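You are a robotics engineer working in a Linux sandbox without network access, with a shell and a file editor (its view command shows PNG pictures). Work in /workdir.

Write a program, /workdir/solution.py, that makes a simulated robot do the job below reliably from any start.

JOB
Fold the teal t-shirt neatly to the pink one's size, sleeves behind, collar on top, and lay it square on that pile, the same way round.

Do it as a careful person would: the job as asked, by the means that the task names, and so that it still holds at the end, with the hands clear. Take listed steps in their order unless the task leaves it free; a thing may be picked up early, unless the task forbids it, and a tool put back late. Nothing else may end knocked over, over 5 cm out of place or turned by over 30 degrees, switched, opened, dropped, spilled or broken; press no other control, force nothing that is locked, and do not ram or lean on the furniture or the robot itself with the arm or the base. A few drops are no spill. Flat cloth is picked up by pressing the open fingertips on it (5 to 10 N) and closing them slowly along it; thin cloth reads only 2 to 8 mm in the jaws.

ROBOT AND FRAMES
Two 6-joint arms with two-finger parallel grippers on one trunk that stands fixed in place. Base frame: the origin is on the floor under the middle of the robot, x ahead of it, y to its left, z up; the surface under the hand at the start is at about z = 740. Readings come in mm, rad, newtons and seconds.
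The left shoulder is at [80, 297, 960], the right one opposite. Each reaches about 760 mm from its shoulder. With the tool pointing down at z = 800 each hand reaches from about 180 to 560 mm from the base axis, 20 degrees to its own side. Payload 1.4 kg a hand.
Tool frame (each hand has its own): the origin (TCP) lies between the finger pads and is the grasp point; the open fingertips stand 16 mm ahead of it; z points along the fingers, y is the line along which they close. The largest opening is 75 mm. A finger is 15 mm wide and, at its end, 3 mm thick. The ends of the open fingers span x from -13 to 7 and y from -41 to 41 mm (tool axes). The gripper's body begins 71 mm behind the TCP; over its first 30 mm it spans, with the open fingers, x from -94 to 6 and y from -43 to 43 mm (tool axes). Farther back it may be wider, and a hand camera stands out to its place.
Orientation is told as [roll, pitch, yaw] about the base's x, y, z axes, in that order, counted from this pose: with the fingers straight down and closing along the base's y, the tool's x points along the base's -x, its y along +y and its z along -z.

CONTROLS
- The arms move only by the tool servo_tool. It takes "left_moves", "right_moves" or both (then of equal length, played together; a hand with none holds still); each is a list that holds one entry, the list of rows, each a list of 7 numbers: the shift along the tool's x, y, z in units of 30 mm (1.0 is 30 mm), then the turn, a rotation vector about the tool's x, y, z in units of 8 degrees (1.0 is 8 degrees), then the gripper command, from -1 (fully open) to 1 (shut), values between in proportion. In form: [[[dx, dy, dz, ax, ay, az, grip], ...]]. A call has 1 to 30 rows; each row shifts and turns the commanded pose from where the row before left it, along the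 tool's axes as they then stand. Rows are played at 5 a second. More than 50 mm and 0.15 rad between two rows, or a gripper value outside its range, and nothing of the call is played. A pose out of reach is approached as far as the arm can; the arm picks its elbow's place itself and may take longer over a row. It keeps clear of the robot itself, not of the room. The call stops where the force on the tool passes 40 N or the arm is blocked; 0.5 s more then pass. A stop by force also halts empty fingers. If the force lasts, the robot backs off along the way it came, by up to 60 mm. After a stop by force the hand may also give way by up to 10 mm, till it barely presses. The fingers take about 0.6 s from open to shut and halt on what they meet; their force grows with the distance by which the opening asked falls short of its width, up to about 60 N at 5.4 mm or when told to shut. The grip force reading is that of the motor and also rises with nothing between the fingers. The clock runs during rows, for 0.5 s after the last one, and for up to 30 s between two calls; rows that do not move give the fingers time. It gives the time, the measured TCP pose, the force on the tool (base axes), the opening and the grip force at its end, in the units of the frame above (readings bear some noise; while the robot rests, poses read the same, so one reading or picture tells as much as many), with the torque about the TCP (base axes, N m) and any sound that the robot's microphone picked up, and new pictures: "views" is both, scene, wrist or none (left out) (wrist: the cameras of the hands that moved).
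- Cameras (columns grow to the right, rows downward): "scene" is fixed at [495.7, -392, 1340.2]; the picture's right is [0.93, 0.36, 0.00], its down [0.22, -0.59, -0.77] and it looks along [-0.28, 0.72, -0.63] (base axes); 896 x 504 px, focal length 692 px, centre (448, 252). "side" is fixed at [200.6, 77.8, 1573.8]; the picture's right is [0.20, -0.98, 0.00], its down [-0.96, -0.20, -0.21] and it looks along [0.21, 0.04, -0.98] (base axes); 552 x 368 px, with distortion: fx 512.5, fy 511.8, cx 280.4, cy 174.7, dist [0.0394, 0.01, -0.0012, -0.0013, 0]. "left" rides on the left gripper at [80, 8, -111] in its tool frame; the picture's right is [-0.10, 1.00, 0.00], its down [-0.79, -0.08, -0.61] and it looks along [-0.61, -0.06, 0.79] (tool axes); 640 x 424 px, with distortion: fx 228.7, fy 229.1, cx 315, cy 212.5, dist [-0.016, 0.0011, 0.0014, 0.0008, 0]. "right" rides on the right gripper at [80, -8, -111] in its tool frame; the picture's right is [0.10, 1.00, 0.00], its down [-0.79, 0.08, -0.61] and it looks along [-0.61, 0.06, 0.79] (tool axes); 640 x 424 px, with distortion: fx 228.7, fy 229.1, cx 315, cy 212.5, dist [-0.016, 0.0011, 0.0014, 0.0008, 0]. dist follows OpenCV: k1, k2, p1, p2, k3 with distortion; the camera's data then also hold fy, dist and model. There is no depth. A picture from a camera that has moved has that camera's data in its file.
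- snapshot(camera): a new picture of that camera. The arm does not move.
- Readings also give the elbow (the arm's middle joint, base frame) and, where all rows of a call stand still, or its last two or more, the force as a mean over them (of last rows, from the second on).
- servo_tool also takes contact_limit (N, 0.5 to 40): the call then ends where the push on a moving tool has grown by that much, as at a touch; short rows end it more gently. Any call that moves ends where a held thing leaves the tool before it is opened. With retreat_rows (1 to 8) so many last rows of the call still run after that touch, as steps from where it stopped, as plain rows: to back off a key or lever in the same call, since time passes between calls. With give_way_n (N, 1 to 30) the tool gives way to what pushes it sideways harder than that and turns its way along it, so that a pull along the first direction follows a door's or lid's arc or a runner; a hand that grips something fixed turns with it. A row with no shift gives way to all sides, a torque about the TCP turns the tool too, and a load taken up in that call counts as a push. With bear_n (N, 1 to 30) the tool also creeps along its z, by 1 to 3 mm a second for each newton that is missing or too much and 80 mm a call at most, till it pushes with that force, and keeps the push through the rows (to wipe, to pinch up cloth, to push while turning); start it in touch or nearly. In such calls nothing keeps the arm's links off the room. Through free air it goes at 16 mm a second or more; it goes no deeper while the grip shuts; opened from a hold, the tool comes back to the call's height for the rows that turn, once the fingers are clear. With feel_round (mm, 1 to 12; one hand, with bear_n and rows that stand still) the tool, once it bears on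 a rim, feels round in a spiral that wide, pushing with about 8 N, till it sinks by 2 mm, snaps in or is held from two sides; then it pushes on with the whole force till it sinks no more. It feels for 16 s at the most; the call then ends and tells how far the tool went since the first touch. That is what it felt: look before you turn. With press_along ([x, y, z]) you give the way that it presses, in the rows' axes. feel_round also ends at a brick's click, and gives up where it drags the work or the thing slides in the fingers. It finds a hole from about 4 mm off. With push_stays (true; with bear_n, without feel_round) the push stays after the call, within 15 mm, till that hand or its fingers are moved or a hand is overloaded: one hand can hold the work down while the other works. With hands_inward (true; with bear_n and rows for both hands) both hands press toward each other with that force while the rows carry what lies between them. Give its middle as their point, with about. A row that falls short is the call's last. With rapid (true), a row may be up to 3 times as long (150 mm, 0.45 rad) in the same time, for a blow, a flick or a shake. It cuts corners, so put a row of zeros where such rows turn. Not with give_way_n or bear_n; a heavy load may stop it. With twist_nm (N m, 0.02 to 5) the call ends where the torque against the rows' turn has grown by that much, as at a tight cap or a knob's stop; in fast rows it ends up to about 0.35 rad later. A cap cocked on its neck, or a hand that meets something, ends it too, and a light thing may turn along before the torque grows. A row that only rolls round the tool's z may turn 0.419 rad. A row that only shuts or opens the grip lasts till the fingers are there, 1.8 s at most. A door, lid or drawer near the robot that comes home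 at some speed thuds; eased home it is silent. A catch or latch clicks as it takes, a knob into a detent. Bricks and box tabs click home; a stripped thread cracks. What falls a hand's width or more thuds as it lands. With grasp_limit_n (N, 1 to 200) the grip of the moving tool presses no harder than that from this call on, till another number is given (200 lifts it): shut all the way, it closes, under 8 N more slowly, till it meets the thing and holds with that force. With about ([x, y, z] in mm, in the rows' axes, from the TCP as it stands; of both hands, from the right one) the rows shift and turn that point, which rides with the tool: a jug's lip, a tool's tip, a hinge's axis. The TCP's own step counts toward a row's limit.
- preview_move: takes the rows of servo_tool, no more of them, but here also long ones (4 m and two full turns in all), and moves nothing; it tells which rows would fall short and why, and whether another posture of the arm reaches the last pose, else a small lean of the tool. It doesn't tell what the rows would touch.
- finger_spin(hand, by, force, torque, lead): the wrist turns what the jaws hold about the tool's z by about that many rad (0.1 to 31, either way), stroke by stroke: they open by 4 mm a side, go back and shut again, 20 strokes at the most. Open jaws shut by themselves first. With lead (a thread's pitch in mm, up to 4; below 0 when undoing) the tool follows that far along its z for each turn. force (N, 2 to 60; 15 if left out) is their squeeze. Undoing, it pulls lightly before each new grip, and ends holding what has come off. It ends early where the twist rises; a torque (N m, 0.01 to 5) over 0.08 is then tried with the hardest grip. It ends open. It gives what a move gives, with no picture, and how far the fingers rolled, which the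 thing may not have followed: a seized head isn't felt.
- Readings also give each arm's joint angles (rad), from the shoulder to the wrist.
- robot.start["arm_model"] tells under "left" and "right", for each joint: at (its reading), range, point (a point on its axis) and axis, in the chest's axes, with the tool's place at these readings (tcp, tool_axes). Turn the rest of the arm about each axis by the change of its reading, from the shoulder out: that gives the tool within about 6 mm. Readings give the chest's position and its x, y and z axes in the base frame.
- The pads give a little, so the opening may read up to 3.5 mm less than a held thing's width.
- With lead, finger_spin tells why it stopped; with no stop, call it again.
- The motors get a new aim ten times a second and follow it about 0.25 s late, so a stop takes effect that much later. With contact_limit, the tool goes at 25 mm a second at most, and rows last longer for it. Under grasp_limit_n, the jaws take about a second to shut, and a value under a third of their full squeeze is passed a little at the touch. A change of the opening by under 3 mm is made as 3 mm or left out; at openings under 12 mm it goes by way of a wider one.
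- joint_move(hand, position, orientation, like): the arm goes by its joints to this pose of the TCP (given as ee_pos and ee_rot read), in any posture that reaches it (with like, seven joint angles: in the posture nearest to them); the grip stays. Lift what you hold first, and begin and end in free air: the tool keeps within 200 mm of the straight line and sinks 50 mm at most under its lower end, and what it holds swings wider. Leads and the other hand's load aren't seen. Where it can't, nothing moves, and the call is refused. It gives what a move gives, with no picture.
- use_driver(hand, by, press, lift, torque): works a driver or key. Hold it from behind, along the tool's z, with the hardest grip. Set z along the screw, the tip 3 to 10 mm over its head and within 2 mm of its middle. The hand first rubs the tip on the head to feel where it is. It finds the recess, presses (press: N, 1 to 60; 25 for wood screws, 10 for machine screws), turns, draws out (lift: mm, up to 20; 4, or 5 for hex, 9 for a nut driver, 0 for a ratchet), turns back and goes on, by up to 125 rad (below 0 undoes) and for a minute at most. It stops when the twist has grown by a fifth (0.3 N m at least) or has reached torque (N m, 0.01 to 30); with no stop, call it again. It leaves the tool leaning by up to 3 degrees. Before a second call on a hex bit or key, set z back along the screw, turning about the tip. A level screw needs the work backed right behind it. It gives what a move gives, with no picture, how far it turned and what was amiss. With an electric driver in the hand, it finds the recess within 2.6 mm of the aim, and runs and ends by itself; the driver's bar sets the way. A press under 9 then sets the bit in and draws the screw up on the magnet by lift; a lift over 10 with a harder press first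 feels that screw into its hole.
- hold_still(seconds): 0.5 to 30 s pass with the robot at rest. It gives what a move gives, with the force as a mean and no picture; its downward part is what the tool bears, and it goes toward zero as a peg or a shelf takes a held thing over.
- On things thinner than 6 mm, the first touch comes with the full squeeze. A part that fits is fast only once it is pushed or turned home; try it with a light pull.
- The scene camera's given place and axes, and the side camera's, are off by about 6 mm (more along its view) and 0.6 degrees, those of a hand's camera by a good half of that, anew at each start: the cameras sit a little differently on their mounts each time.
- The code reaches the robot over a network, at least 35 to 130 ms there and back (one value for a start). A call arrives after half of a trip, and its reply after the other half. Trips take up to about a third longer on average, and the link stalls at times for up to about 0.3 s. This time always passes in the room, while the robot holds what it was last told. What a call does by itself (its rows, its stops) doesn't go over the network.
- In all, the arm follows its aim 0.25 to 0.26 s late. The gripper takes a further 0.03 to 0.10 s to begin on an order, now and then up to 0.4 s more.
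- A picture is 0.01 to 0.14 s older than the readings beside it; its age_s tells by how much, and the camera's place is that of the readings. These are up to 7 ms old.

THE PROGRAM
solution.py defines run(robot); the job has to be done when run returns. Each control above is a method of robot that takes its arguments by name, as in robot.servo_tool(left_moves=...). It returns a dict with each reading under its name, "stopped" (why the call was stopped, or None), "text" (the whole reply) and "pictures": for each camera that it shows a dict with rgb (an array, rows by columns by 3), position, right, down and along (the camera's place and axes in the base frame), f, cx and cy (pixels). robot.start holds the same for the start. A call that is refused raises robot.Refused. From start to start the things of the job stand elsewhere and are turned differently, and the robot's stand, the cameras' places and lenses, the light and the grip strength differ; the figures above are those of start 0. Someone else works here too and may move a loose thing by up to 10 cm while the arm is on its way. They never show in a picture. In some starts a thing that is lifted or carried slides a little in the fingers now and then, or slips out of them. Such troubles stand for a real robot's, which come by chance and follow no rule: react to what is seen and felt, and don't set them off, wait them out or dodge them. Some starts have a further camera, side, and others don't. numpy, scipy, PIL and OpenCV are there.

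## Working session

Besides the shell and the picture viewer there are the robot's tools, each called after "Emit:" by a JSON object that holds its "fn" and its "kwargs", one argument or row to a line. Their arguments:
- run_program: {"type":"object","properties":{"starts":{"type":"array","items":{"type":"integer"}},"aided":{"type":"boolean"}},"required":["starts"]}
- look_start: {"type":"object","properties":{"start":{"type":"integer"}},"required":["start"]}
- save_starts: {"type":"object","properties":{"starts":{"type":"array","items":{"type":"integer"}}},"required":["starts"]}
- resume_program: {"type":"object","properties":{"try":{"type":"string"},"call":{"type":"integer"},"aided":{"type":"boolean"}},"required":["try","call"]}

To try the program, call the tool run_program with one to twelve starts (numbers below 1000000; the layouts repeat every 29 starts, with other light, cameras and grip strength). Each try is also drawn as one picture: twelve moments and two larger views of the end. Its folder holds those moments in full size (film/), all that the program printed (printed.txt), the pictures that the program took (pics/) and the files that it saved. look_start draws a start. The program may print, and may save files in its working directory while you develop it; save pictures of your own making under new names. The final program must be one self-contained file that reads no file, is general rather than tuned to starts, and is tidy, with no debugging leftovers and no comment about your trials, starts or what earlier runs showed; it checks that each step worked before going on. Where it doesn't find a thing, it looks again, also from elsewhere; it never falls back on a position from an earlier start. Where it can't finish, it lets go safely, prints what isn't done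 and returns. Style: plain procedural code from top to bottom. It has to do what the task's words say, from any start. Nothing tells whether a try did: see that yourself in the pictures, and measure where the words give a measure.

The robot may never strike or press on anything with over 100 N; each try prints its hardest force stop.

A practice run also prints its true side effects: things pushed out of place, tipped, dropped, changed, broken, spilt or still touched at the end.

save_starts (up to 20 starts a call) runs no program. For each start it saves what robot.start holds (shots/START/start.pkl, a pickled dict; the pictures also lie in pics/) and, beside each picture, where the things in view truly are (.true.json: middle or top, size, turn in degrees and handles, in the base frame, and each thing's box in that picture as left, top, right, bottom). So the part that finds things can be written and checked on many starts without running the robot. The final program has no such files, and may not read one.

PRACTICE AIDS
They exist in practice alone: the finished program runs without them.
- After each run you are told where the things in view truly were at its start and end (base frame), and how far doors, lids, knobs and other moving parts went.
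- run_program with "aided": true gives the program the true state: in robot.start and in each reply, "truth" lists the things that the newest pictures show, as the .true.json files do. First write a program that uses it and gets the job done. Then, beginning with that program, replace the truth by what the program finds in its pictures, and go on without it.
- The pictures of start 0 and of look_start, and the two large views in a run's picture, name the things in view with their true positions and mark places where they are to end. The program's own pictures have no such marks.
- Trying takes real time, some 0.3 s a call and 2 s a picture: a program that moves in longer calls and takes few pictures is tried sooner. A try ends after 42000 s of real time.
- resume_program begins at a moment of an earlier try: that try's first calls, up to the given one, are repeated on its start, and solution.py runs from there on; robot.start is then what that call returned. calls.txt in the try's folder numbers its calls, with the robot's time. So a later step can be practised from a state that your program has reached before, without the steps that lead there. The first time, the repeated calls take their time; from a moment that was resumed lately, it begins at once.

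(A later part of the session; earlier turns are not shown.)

View /tmp/b.png

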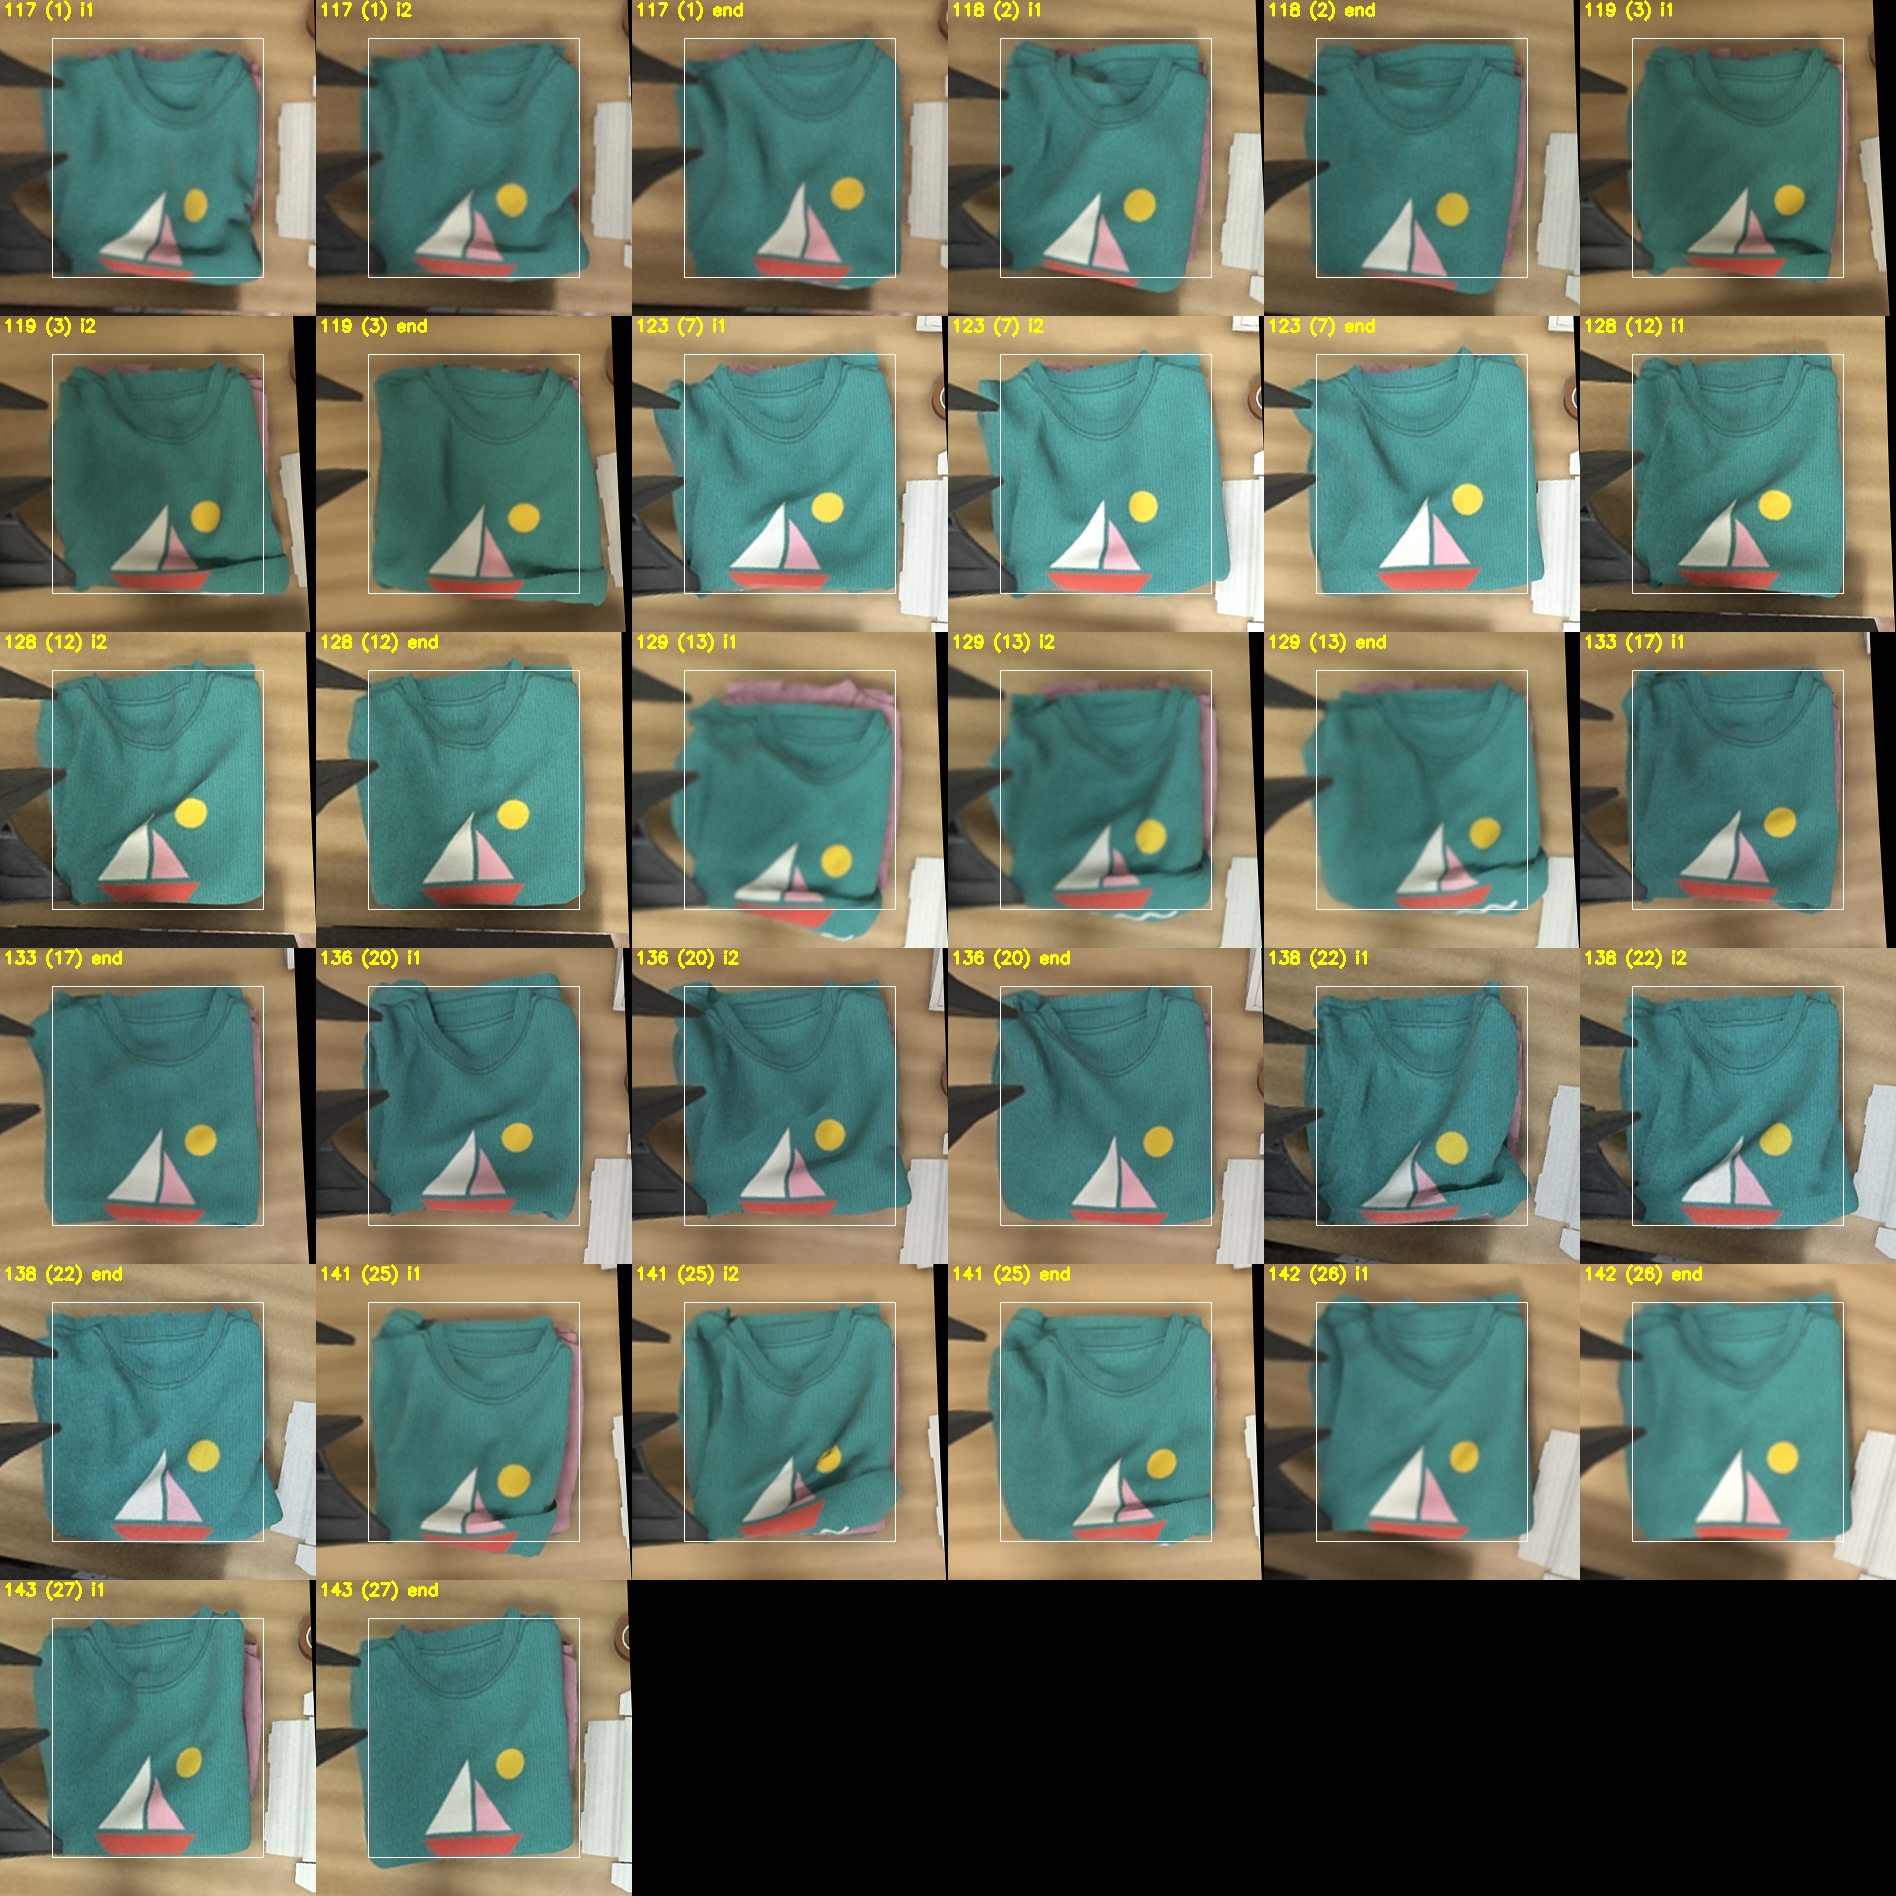

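View /tmp/a.png

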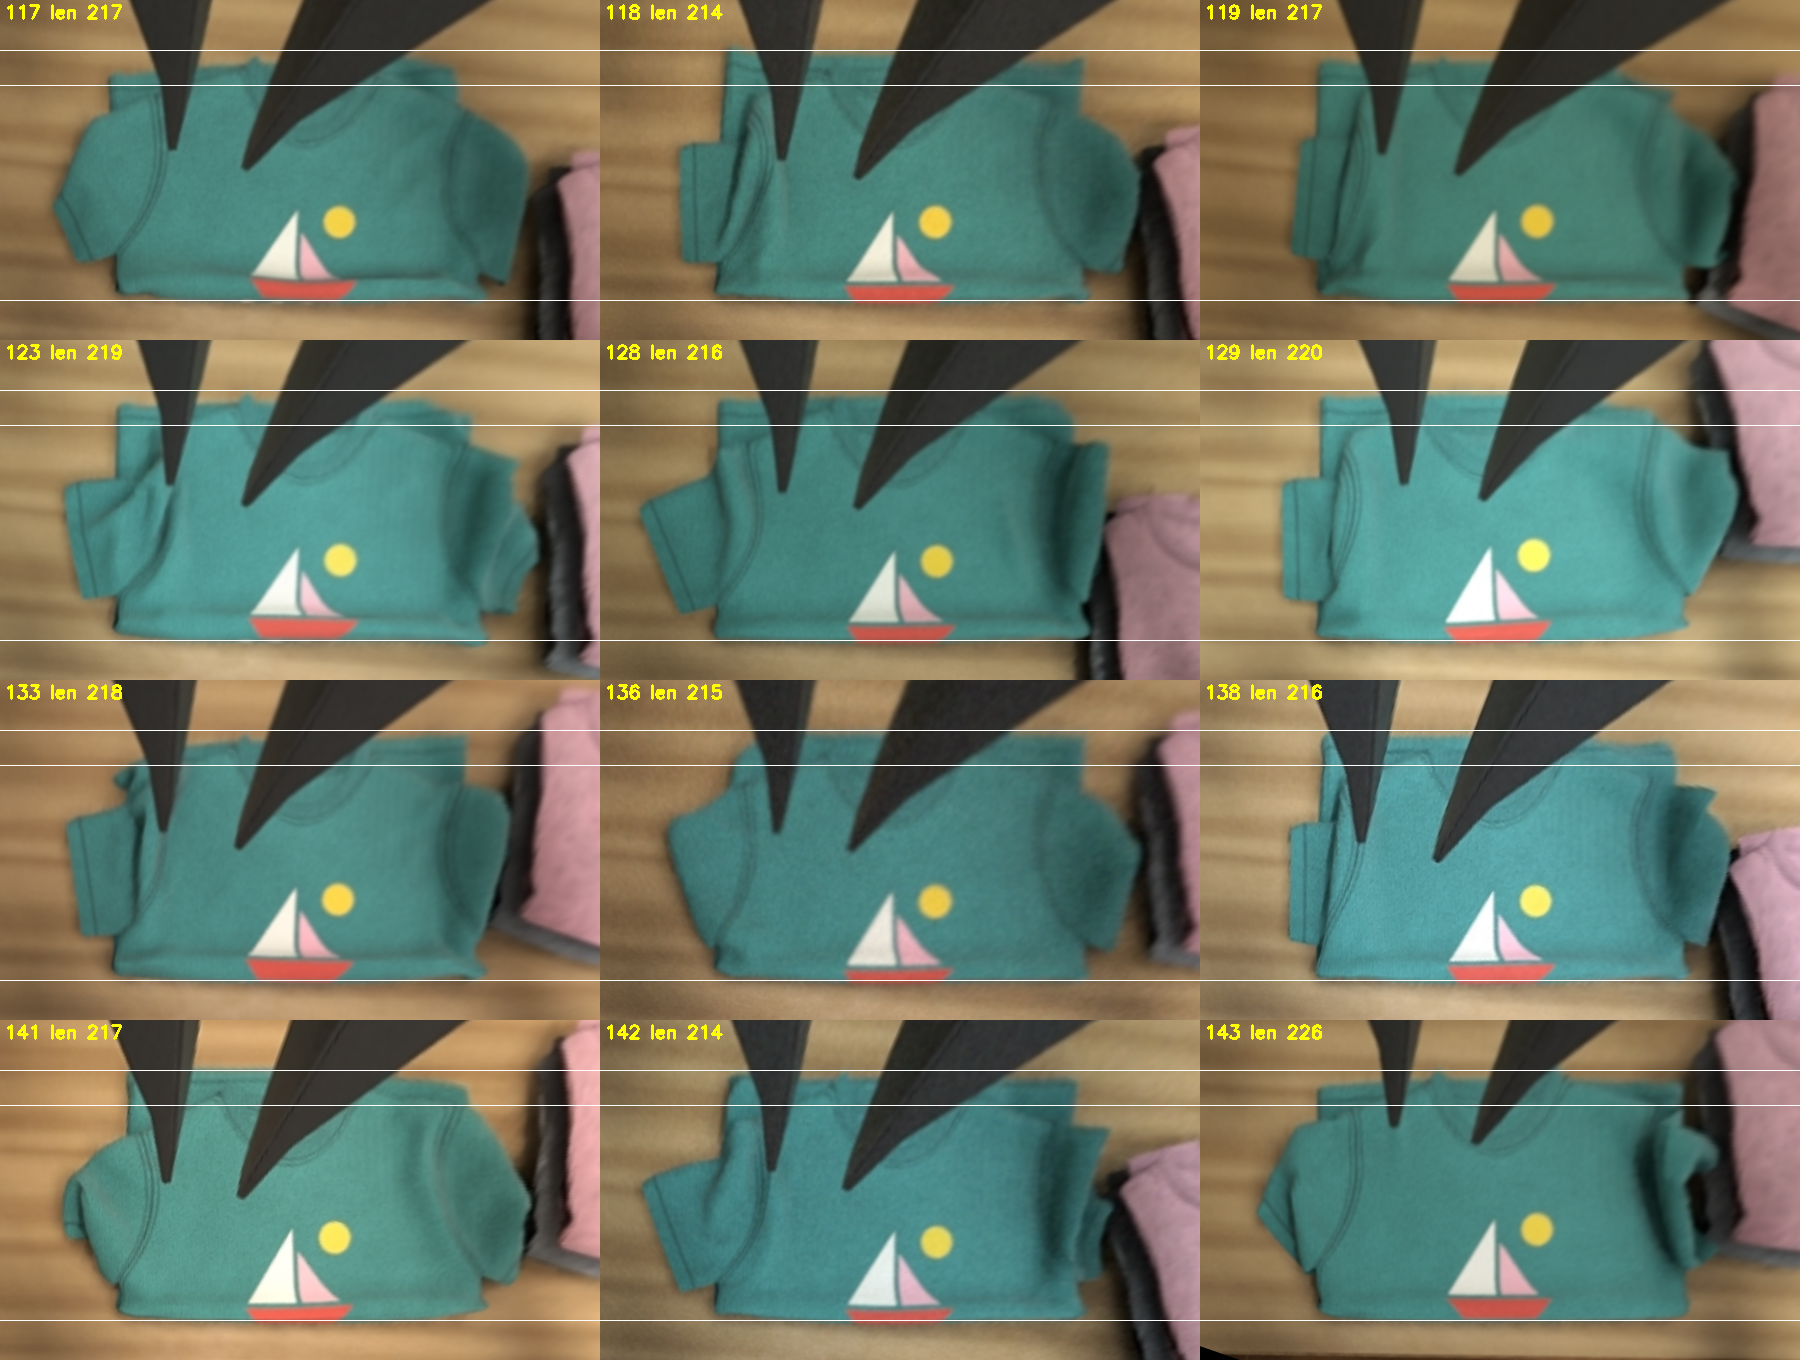

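```bash
cd /workdir; ls; ls src dev; wc -l src/*; cat src/e_job*
```

```text
dev
pics
runs
runs_bad
shots
solution.py
src
start0
summ.py
dev:
base.py
clear.py
coll.py
collfit.py
collfit2.py
dry.py
dry2.py
dry3.py
dryall.sh
e1.py
e2.py
e3.py
e4.py
e5.py
fin.py
fx.py
half.py
hang.py
hm.py
j1.py
j3.py
j4.py
jd.pkl
kin.py
land.py
lib1.py
m2.py
mid.py
mk.sh
mkf.sh
mkm.sh
mkstate.py
mont.py
multi.py
off.py
pin.py
pt.py
s1.py
solution_018.py
src_010
src_011
src_012
src_013
src_014
src_016
src_017
src_017b
src_018
src_020
src_029
src_031
t1.py
t10.py
t2.py
t3.py
t4.py
t5.py
t6.py
t7.py
t8.py
t9.py
top.py
topp.py
topv.py
trk.py
tv.py
tv2.py
var.py
vis.py
x_cal.py
x_dev.py
x_exp.py
x_fix.py
x_lib.py
x_multi.py
x_state.py

src:
a_head.py
b_kin.py
c_move.py
d_see.py
e_job.py
   63 src/a_head.py
  146 src/b_kin.py
   93 src/c_move.py
  219 src/d_see.py
  374 src/e_job.py
  895 total


# ---------------------------------------------------------------- looking for things

def look(rig, camera):
    """A new picture; that of a hand's camera with the known errors of the arm's readings taken out."""
    view = read_picture(rig['robot'].snapshot(camera=camera)['pictures'][camera], rig['cast'][camera])
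    if camera not in HANDS:
        return view
    tip, axes = read_pose(rig, camera)
    view.update(pivot=tip, free=~gripper_mask(view, tip, axes, rig['now'][camera + '_grip_width']))
    shift, turn = misreading(rig, camera, tip, axes)
    return displaced(dict(view, position=view['position'] + axes @ rig['errors'][camera][9:]), turn, shift)


def overview(rig, hands, step=(0, 0)):
    rig['opening'].update({h: 22 for h in hands})
    glide(rig, [{h: OVERVIEW[h] + aim_at(step, 0, 0) for h in hands}])


def find_shirt(rig, doubt=1.0):
    """The frame of the shirt while it lies flat, as all the cameras that see it agree on it."""
    for step in ((0, 0), (70, 60), (20, -90)):
        overview(rig, HANDS, step)
        fits = [search_shirt(look(rig, h), doubt) for h in HANDS]
        frames = [frame for frame, _, met in fits if met > 0.7]
        if frames:
            return np.mean(frames, axis=0)
    raise Trouble('I do not see the teal t-shirt lying flat')


def learn_errors(rig, hand, shirt):
    """The hand looks at the flat shirt from several sides. Its known shape tells by how much the arm's readings are off."""
    rig['errors'][hand] = np.zeros(len(ERROR_SIZES))
    spread, good = np.diag(ERROR_SIZES ** 2), 0
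    for aim in [OVERVIEW[hand], *SURVEY[hand]]:
        glide(rig, [{hand: aim}])
        view = look(rig, hand)
        frame, lean = shirt, np.zeros(3)
        for _ in range(2):
            frame, more, met = match(leaned(view, lean), flat_rim(view), OUTLINE, frame, 30)
            lean += more
        if met > 0.75:
            rig['chests'].append(chest_of(leaned(view, lean), frame, CLOTH))
            turn = Rot.from_rotvec([0, 0, shirt[2] - frame[2]], degrees=True) * Rot.from_rotvec([*lean[:2], 0], degrees=True)
            twist = np.r_[turn.as_rotvec(degrees=True), place(shirt, within(frame, view['pivot'])) - view['pivot'][:2], lean[2]]
            effect = effects(hand, *read_pose(rig, hand))
            gain = spread @ effect.T @ np.linalg.inv(effect @ spread @ effect.T + np.diag(VIEW_NOISE ** 2))
            rig['errors'][hand] += gain @ twist
            spread, good = spread - gain @ effect @ spread, good + 1
    glide(rig, [{hand: OVERVIEW[hand]}, {hand: ASIDE[hand]}])
    return good >= 3


def calibrate(rig):
    """Finds the flat shirt, and by it the errors of both arms' readings."""
    for _ in range(3):
        before = look(rig, 'scene')
        shirt = find_shirt(rig, 10)
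        frame, _, met = match(before, flat_rim(before), OUTLINE, shirt, 2)
        if met > 0.35 and abs(frame[2] - shirt[2]) < 10 and np.linalg.norm(frame[:2] - shirt[:2]) < 50:
            shirt = np.r_[(place(frame, (200, 0)) + place(shirt, (200, 0))) / 2 - 200 * heading(frame[2]), frame[2]]
        glide(rig, [{RIGHT: ASIDE[RIGHT]}])
        if all([learn_errors(rig, h, shirt) for h in HANDS]) and not stirred(before, look(rig, 'scene')):
            return shirt
    raise Trouble('I could not get my bearings from the teal t-shirt')


def spot_pile(rig):
    """Roughly the middle of the pink shirt."""
    for step in ((0, 0), (110, -110), (0, -280)):
        overview(rig, [RIGHT], step)
        patch = pink_patch(look(rig, RIGHT))
        if len(patch) > 4000:
            return patch.mean(0)
    raise Trouble('I do not see the pink t-shirt')


def find_pile(rig, middle):
    """The pink shirt's frame, size and outline; it is looked for first about the given middle."""
    for _ in range(4):
        glide(rig, [{RIGHT: aim_at((max(0.7 * middle[0] + 47, 250), middle[1] + 215), 1005, -4, -4)}])
        view = look(rig, RIGHT)
        patch = pink_patch(view)
        if len(patch) < 4000:
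            middle = spot_pile(rig)
            continue
        frame, length, widths = measure(patch, 0)
        model = model_of(view, pile_rim(view), frame, PILE_RIM)
        model = model[(abs(model[:, :2]) < np.array([length, widths.max()]) / 2 + 12).all(1)]
        if len(np.unique(np.arctan2(model[:, 1], model[:, 0]) // 0.1)) > 53 and np.linalg.norm(frame[:2] - middle) < 20:
            return dict(frame=frame, length=length, width=widths.max(), model=model)
        middle = frame[:2]
    raise Trouble('I do not see the whole of the pink t-shirt')


def follow_pile(rig, pile):
    """The pile's frame as it is now: the left hand's camera sees a part of it past the hanging shirt."""
    view = look(rig, LEFT)
    view['free'] &= ~view['teal']
    rim = pile_rim(view)
    fits = [match(view, rim, pile['model'], moved(pile['frame'], u, v)) for u in (0, -70, 70) for v in (0, -70, 70)]
    frame, _, met = max(fits, key=lambda fit: fit[2])
    return frame if met > 0.6 and np.linalg.norm(frame[:2] - pile['frame'][:2]) > 25 else pile['frame']


def find_halved(rig, crease):
    """The frames of the halved shirt's crease and collar; it is looked for about the given crease."""
    for step in ((-20, -20), (-20, -90), (40, 40)):
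        glide(rig, [{LEFT: OVERVIEW[LEFT] + aim_at(step, 0, 0), RIGHT: aim_at((330, -220), 980, 20)}])
        view = look(rig, LEFT)
        shirt, alike = search_print(rig, view, moved(crease, -MIDDLE, 0), CLOTH + 6)
        edge, _, met = match(view, flat_rim(view), CREASE, moved(shirt, MIDDLE + 5, 0), 0.3)
        edge = moved(edge, 0, within(edge, place(shirt, (MIDDLE + 5, 0)))[1])
        reach = within(edge, largest_patch(from_above(view, view['teal'], CLOTH + 6, 2)))[:, 0]
        if alike > 0.7 and met > 0.4 and -35 < reach.min() and reach.max() < MIDDLE + 45:
            return edge, moved(shirt, LENGTH, 0)
    raise Trouble('the shirt does not lie neatly halved')


# ---------------------------------------------------------------- the job

def pinch(rig, grips, least=1.2, level=TABLE):
    """Pinches the cloth up at grips, (x, y, yaw, tilt) for each hand; tells whether it was there and is held."""
    hands = list(grips)
    before = look(rig, 'scene')

    def over(height):
        return {h: aim_at((x, y), level + height, yaw, tilt) for h, (x, y, yaw, tilt) in grips.items()}

    rig['opening'].update({h: PINCH for h in hands})
    glide(rig, [over(90), over(40)])
    if not stirred(before, look(rig, 'scene')):
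        glide(rig, [over(17)], 100)
        for hand in hands:
            bear(rig, hand, [PINCH] * 8, 0.4)
        for hand in hands:
            bear(rig, hand, [*range(PINCH - 4, 7, -4), 0, 0, 0], 0.9)
        set_fingers(rig, hands, 0)
        shift(rig, hands, [(0, 0, 50)], watch=False)
        if all(holds(rig, h) and rig['now'][h + '_grip_width'] > least for h in hands):
            rig['picked'].update(over(22))
            return True
        glide(rig, [over(22)], 100, watch=False)
        set_fingers(rig, hands, 22)
    shift(rig, hands, [(0, 0, 90)])
    return False


def take_middle(rig, shirt):
    """Both hands pinch the flat shirt half way up, near its sides."""
    def grip(hand, frame):
        spot, yaw = place(frame, (MIDDLE, SIDE[hand] * WIDE)), frame[2] + {LEFT: -80, RIGHT: 70}[hand]
        return (*spot, yaw, least_tilt(rig, hand, spot, yaw))

    for _ in range(4):
        glide(rig, [{h: aim_at(grip(h, shirt)[:2], TABLE + 130, *grip(h, shirt)[2:]) for h in HANDS}])
        views = {h: look(rig, h) for h in HANDS}
        fits = {h: match(view, flat_rim(view), OUTLINE, shirt) for h, view in views.items()}
        if min(met for _, _, met in fits.values()) > 0.5 and pinch(rig, {h: grip(h, fits[h][0]) for h in HANDS}):
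            return
        shirt = find_shirt(rig)
    raise Trouble('I could not pick up the shirt')


def halve(rig, crease):
    """Hangs the shirt from its middle and lays it down toward the robot, so that its lower half ends up behind."""
    def key(frame, u, height):
        return {h: aim_at(place(frame, (u, SIDE[h] * (WIDE + TAUT))), TABLE + height, frame[2] + {LEFT: -80, RIGHT: 70}[h], 5) for h in HANDS}

    middle = np.mean([fingertips(rig, h)[:2] for h in HANDS], axis=0)
    above = np.r_[place(crease, (MIDDLE + 12, 0)), crease[2]]
    start = np.r_[middle, crease[2]]
    glide(rig, [key(start + 0.15 * (above - start), 0, 170), key(start + 0.5 * (above - start), 0, 275), key(above, 0, MIDDLE + 28)], 140)
    glide(rig, [key(crease, u, height) for u, height in ((MIDDLE + 5, MIDDLE - 15), (172, 167), (98, 97), (20, 40), (0, 15))], 120, watch=False)
    let_go(rig, HANDS, -15 * heading(crease[2]))


def take_side(rig, crease, fold):
    """Both hands pinch the halved shirt on its left fold line, the left one at the crease and the right one at the shoulder.

    Returns where they hold it, as u from the middle of its length.
    """
    for _ in range(4):
        crease, neck = find_halved(rig, crease)
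        spot = place(crease, (EDGE, fold + OUTSET))
        if pinch(rig, {LEFT: (*spot, crease[2] - 8, 4)}):
            break
    else:
        raise Trouble('I could not pick up the halved shirt')
    length = within(crease, neck)[0]
    rig['picked'][LEFT] = aim_at(spot, TABLE + 35, crease[2] - 8, 12, 55)
    glide(rig, [rig['picked']], 125)
    neck, yaw = moved(neck, -5, 20, -4), crease[2] + 25
    spot = place(neck, (-SHOULDER, fold))
    tilt = least_tilt(rig, RIGHT, spot, yaw)
    glide(rig, [{RIGHT: aim_at(spot - (0, 120), TABLE + 170, yaw, tilt)}])
    for short in SHOULDER + 10 * np.arange(4):
        glide(rig, [{RIGHT: aim_at(spot - (0, 45), TABLE + 110, yaw, tilt)}])
        view = look(rig, RIGHT)
        found, _, met = match(view, flat_rim(view), COLLAR, neck, 0.3)
        if met > 0.5 and np.linalg.norm(found[:2] - neck[:2]) < 30:
            neck = found
        spot = place(np.r_[neck[:2], crease[2]], (-short, fold))
        if pinch(rig, {RIGHT: (*spot, yaw, tilt)}, 3.5):
            return {LEFT: EDGE - length / 2, RIGHT: length / 2 - short + STRETCH}
    raise Trouble('I could not pick up the shoulder')


def across(rig, aim):
    """The left hand's aim, tilted till it is within reach with the camera clear of the right shoulder; or None."""
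    for tilt in sorted(range(-30, 11, 2), key=lambda tilt: abs(tilt - aim[4])):
        tilted = aim_at(aim[:2], aim[2], aim[3], tilt, aim[5])
        tip, axes = as_read(rig, LEFT, tilted)
        if room(LEFT, tip, axes[None])[0] > 0.035 and np.linalg.norm((tip + axes @ CAMERA - MOUNT[RIGHT])[:2]) > 118:
            return tilted


def lay_keys(rig, frame, held, fold, trim):
    """The hands' aims for laying the hanging shirt on the pile: down on its left, trailing it to the right, and back in an arc.

    trim tells how much farther ahead to land it, and how much farther to the right to trail its crease and its shoulder.
    """
    def key(v, height, turns, u, lead=0):
        return {h: aim_at(place(frame, (held[h] + u, v - (h == RIGHT) * lead)), PILE_TOP + height, frame[2] + turns[h][0], *turns[h][1:]) for h in HANDS}

    high = {LEFT: (0, AZ, 82), RIGHT: (25, 52, -15)}
    far = {LEFT: (0, AZ, 90), RIGHT: (18, 56, -4)}
    over = {LEFT: (-8, 0, 80), RIGHT: (25, 38, -18)}
    back = {LEFT: (-8, 0, 62), RIGHT: (25, 22, -20)}
    low = {LEFT: (-8, -9, 38), RIGHT: (25, 12, -10)}
    u, lead = AHEAD + trim[0], np.clip(LEAD + trim[2] - trim[1], 0, 30)
    for swing in np.arange(SWING + trim[1], 20, -2):
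        slant = TRAIL + min(0.8 * (SWING + trim[1] - swing), 22)
        keys = [key(135, 400, high, u), key(135, 370, high, u), key(97, 313, high, u), key(60, TRAIL + 15, high, u), key(10, TRAIL, high, u),
                key(-swing, slant, far, u, lead), key(-swing, 208, far, u, lead), key(-0.36 * swing, 180, over, u, lead / 2), key(20, 125, back, (u - 4) / 2)]
        keys = [{**aims, LEFT: across(rig, aims[LEFT])} for aims in keys]
        if all(aims[LEFT] is not None for aims in keys):
            return keys + [key(62, 72, back, -4), key(fold - 28, 35, low, -5), key(fold - 14, 18, low, -5)]
    raise Trouble('the pile is out of reach')


def hang(rig, end):
    """Lifts the halved shirt off the table by its left fold line, and carries it part of the way to the aims end."""
    start = dict(rig['aim'])

    def between(way, turned, z):
        return {h: np.r_[start[h][:2] + way * (end[h] - start[h])[:2], z, start[h][3:] + turned * (end[h] - start[h])[3:]] for h in HANDS}

    glide(rig, [between(0.05, 0.3, TABLE + 170), between(0.2, 0.8, TABLE + 350), between(0.45, 0.8, PILE_TOP + 400)], 125)


def retake(rig, frame, keys, shoulder):
    """The right hand pinches the shoulder again where it let go, and both lift the shirt off the pile; tells whether they did."""
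    yaw = frame[2] + 25
    for step in ((2, 18), (-4, 10)):
        spot = place((*shoulder, frame[2]), step)
        tilt = least_tilt(rig, RIGHT, spot, yaw)
        glide(rig, [{RIGHT: aim_at(spot + 40 * heading(frame[2] - 90), PILE_TOP + 190, yaw, tilt)}])
        if pinch(rig, {RIGHT: (*spot, yaw, tilt)}, 3.5, PILE_TOP + 14):
            high = {h: keys[0][h] + aim_at(95 * heading(frame[2] - 90), -170, 0) for h in HANDS}
            glide(rig, [keys[-3], keys[-4], high, {h: high[h] + aim_at(50 * heading(frame[2] + 90), 170, 0) for h in HANDS}], 160)
            return True
    return False


def lay_on_pile(rig, held, pile, fold):
    """Lays the halved shirt on the pile to and fro, so that both sides end up behind.

    The left hand keeps hold while the right one looks at the result; a shirt that lies badly is lifted and laid again.
    """
    trim = np.zeros(3)
    hang(rig, lay_keys(rig, pile['frame'], held, fold, trim)[0])
    frame = pile['frame'] = follow_pile(rig, pile)
    away = 22 * heading(frame[2] + 90)
    for allowed in ALLOWED:
        keys = lay_keys(rig, frame, held, fold, trim)
        glide(rig, keys[:1], 125)
        glide(rig, keys[1:7], SPEED, watch=False)
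        glide(rig, keys[7:], SPEED, watch=False)
        rig['picked'] = dict(keys[-1])
        if allowed is None or not holds(rig, LEFT):
            break
        glide(rig, [{LEFT: keys[-1][LEFT] + aim_at((0, 0), 3, 8, 3, 20)}], watch=False)
        shoulder = fingertips(rig, RIGHT)[:2]
        let_go(rig, [RIGHT], away)
        faults, off = inspect(rig, pile)
        if max(faults.values()) < allowed or not retake(rig, frame, keys, shoulder):
            glide(rig, [{LEFT: keys[-1][LEFT]}], watch=False)
            break
        trim = np.clip(trim + off * [0.6, -1, -1] - [0, 5, 5], -22, 22)
    let_go(rig, [h for h in HANDS if rig['opening'][h] == 0], away)


def over_pile(frame, way, yaw):
    """The right hand's aims for a way over the pile, each point of which is (u, v, height)."""
    return [{RIGHT: aim_at(place(frame, (u, v)), PILE_TOP + height, frame[2] + yaw)} for u, v, height in way]


def smooth(rig, frame):
    """Pats both side folds flat."""
    spots = [(-70, -85), (25, -85), (45, 80), (-55, 80)]
    draw_back(rig)
    rig['opening'][RIGHT] = 56
    glide(rig, over_pile(frame, [(*spots[0], 100)], 75))
    glide(rig, over_pile(frame, [(*spot, height) for spot in spots for height in (62, 2, 3, 62)], 75), 130)


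def inspect(rig, pile):
    """Looks at the folded shirt from above.

    Returns each fault that it may have, as a share of what is allowed; and how far its near right corner lies beyond
    the pile's near edge, and its near and far right corners beyond the pile's right edge.
    """
    frame, top = pile['frame'], 0
    rig['opening'][RIGHT] = 22
    for v in (45, -25):
        glide(rig, over_pile(frame, [(0, v, 260)], 88))
        view = look(rig, RIGHT)
        top = np.maximum(top, from_above(view, view['teal'], PACKET, 2))
    patch = within(frame, largest_patch(top))
    shirt, alike = search_print(rig, view, moved(frame, -pile['length'] / 2 - MIDDLE, 0), PACKET)
    if len(patch) < 4000 or alike < 0.6:
        return {'the shirt does not lie on the pile with its front up': 2}, np.zeros(3)
    half = np.array([pile['length'] + 2, pile['width'] + 6]) / 2
    sides = [sign * patch[:, [axis, 1 - axis]] - (half[axis], 0) for sign in (1, -1) for axis in (0, 1)]
    first, middle, last = (np.array([side[abs(side[:, 1] - at) < 25, 0].max(initial=-50) for side in sides]) for at in (-70, 0, 70))
    beyond = np.array([side[:, 0].max() for side in sides])
    collar = within(frame, place(shirt, (LENGTH - 40, 0)))[1]
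    print('Its far, left, near and right edges lie %d, %d, %d and %d mm beyond those of the pink shirt; its collar is %d mm off the middle.' % (*beyond, collar))
    return ({'it is not of the pink shirt\'s size': abs(beyond[:2] + beyond[2:]).max() / 25, 'it does not lie on the pile edge to edge': abs(beyond).max() / 25,
             'it is not square': abs(last - first).max() / 30, 'a part sticks out': (beyond - middle).max() / 15,
             'the collar is not in the middle': abs(collar) / 28, 'it has a pleat': furrow(view, frame) / FURROW}, np.array([last[2], last[3], first[3] + 5]))


def do_job(rig):
    shirt = calibrate(rig)
    pile = find_pile(rig, spot_pile(rig))
    fold = (pile['width'] - NARROWER) / 2
    beside = max(place(pile['frame'], (u, pile['width'] / 2))[1] for u in (-120, 120)) + 185
    crease = np.array([298, np.clip(beside, -10, 30), 0])
    halved = False
    for _ in range(4):
        try:
            if not halved:
                take_middle(rig, shirt)
                halve(rig, crease)
                halved = True
            lay_on_pile(rig, take_side(rig, crease, fold), pile, fold)
            smooth(rig, pile['frame'])
            return [fault for fault, share in inspect(rig, pile)[0].items() if share > 1]
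        except Slip as slip:
            print('Starting this step again:', slip)
            put_back(rig)
            draw_back(rig)
    raise Trouble('the shirt kept slipping out of the fingers')


def run(robot):
    rig = dict(robot=robot, now=robot.start, opening={h: 75 for h in HANDS}, aim={h: np.zeros(6) for h in HANDS},
               errors={h: np.zeros(len(ERROR_SIZES)) for h in HANDS}, chests=[], picked={},
               cast={camera: colour_cast(picture) for camera, picture in robot.start['pictures'].items()})
    try:
        wrong = do_job(rig)
    except Trouble as trouble:
        wrong = [str(trouble)]
    try:
        if rig['picked']:
            put_back(rig)
        draw_back(rig)
    except Trouble as trouble:
        set_fingers(rig, HANDS, 75)
        wrong.append(str(trouble))
    print('Not done: ' + '; '.join(wrong) + '.' if wrong else 'Done: the teal t-shirt lies folded on the pile.')
```

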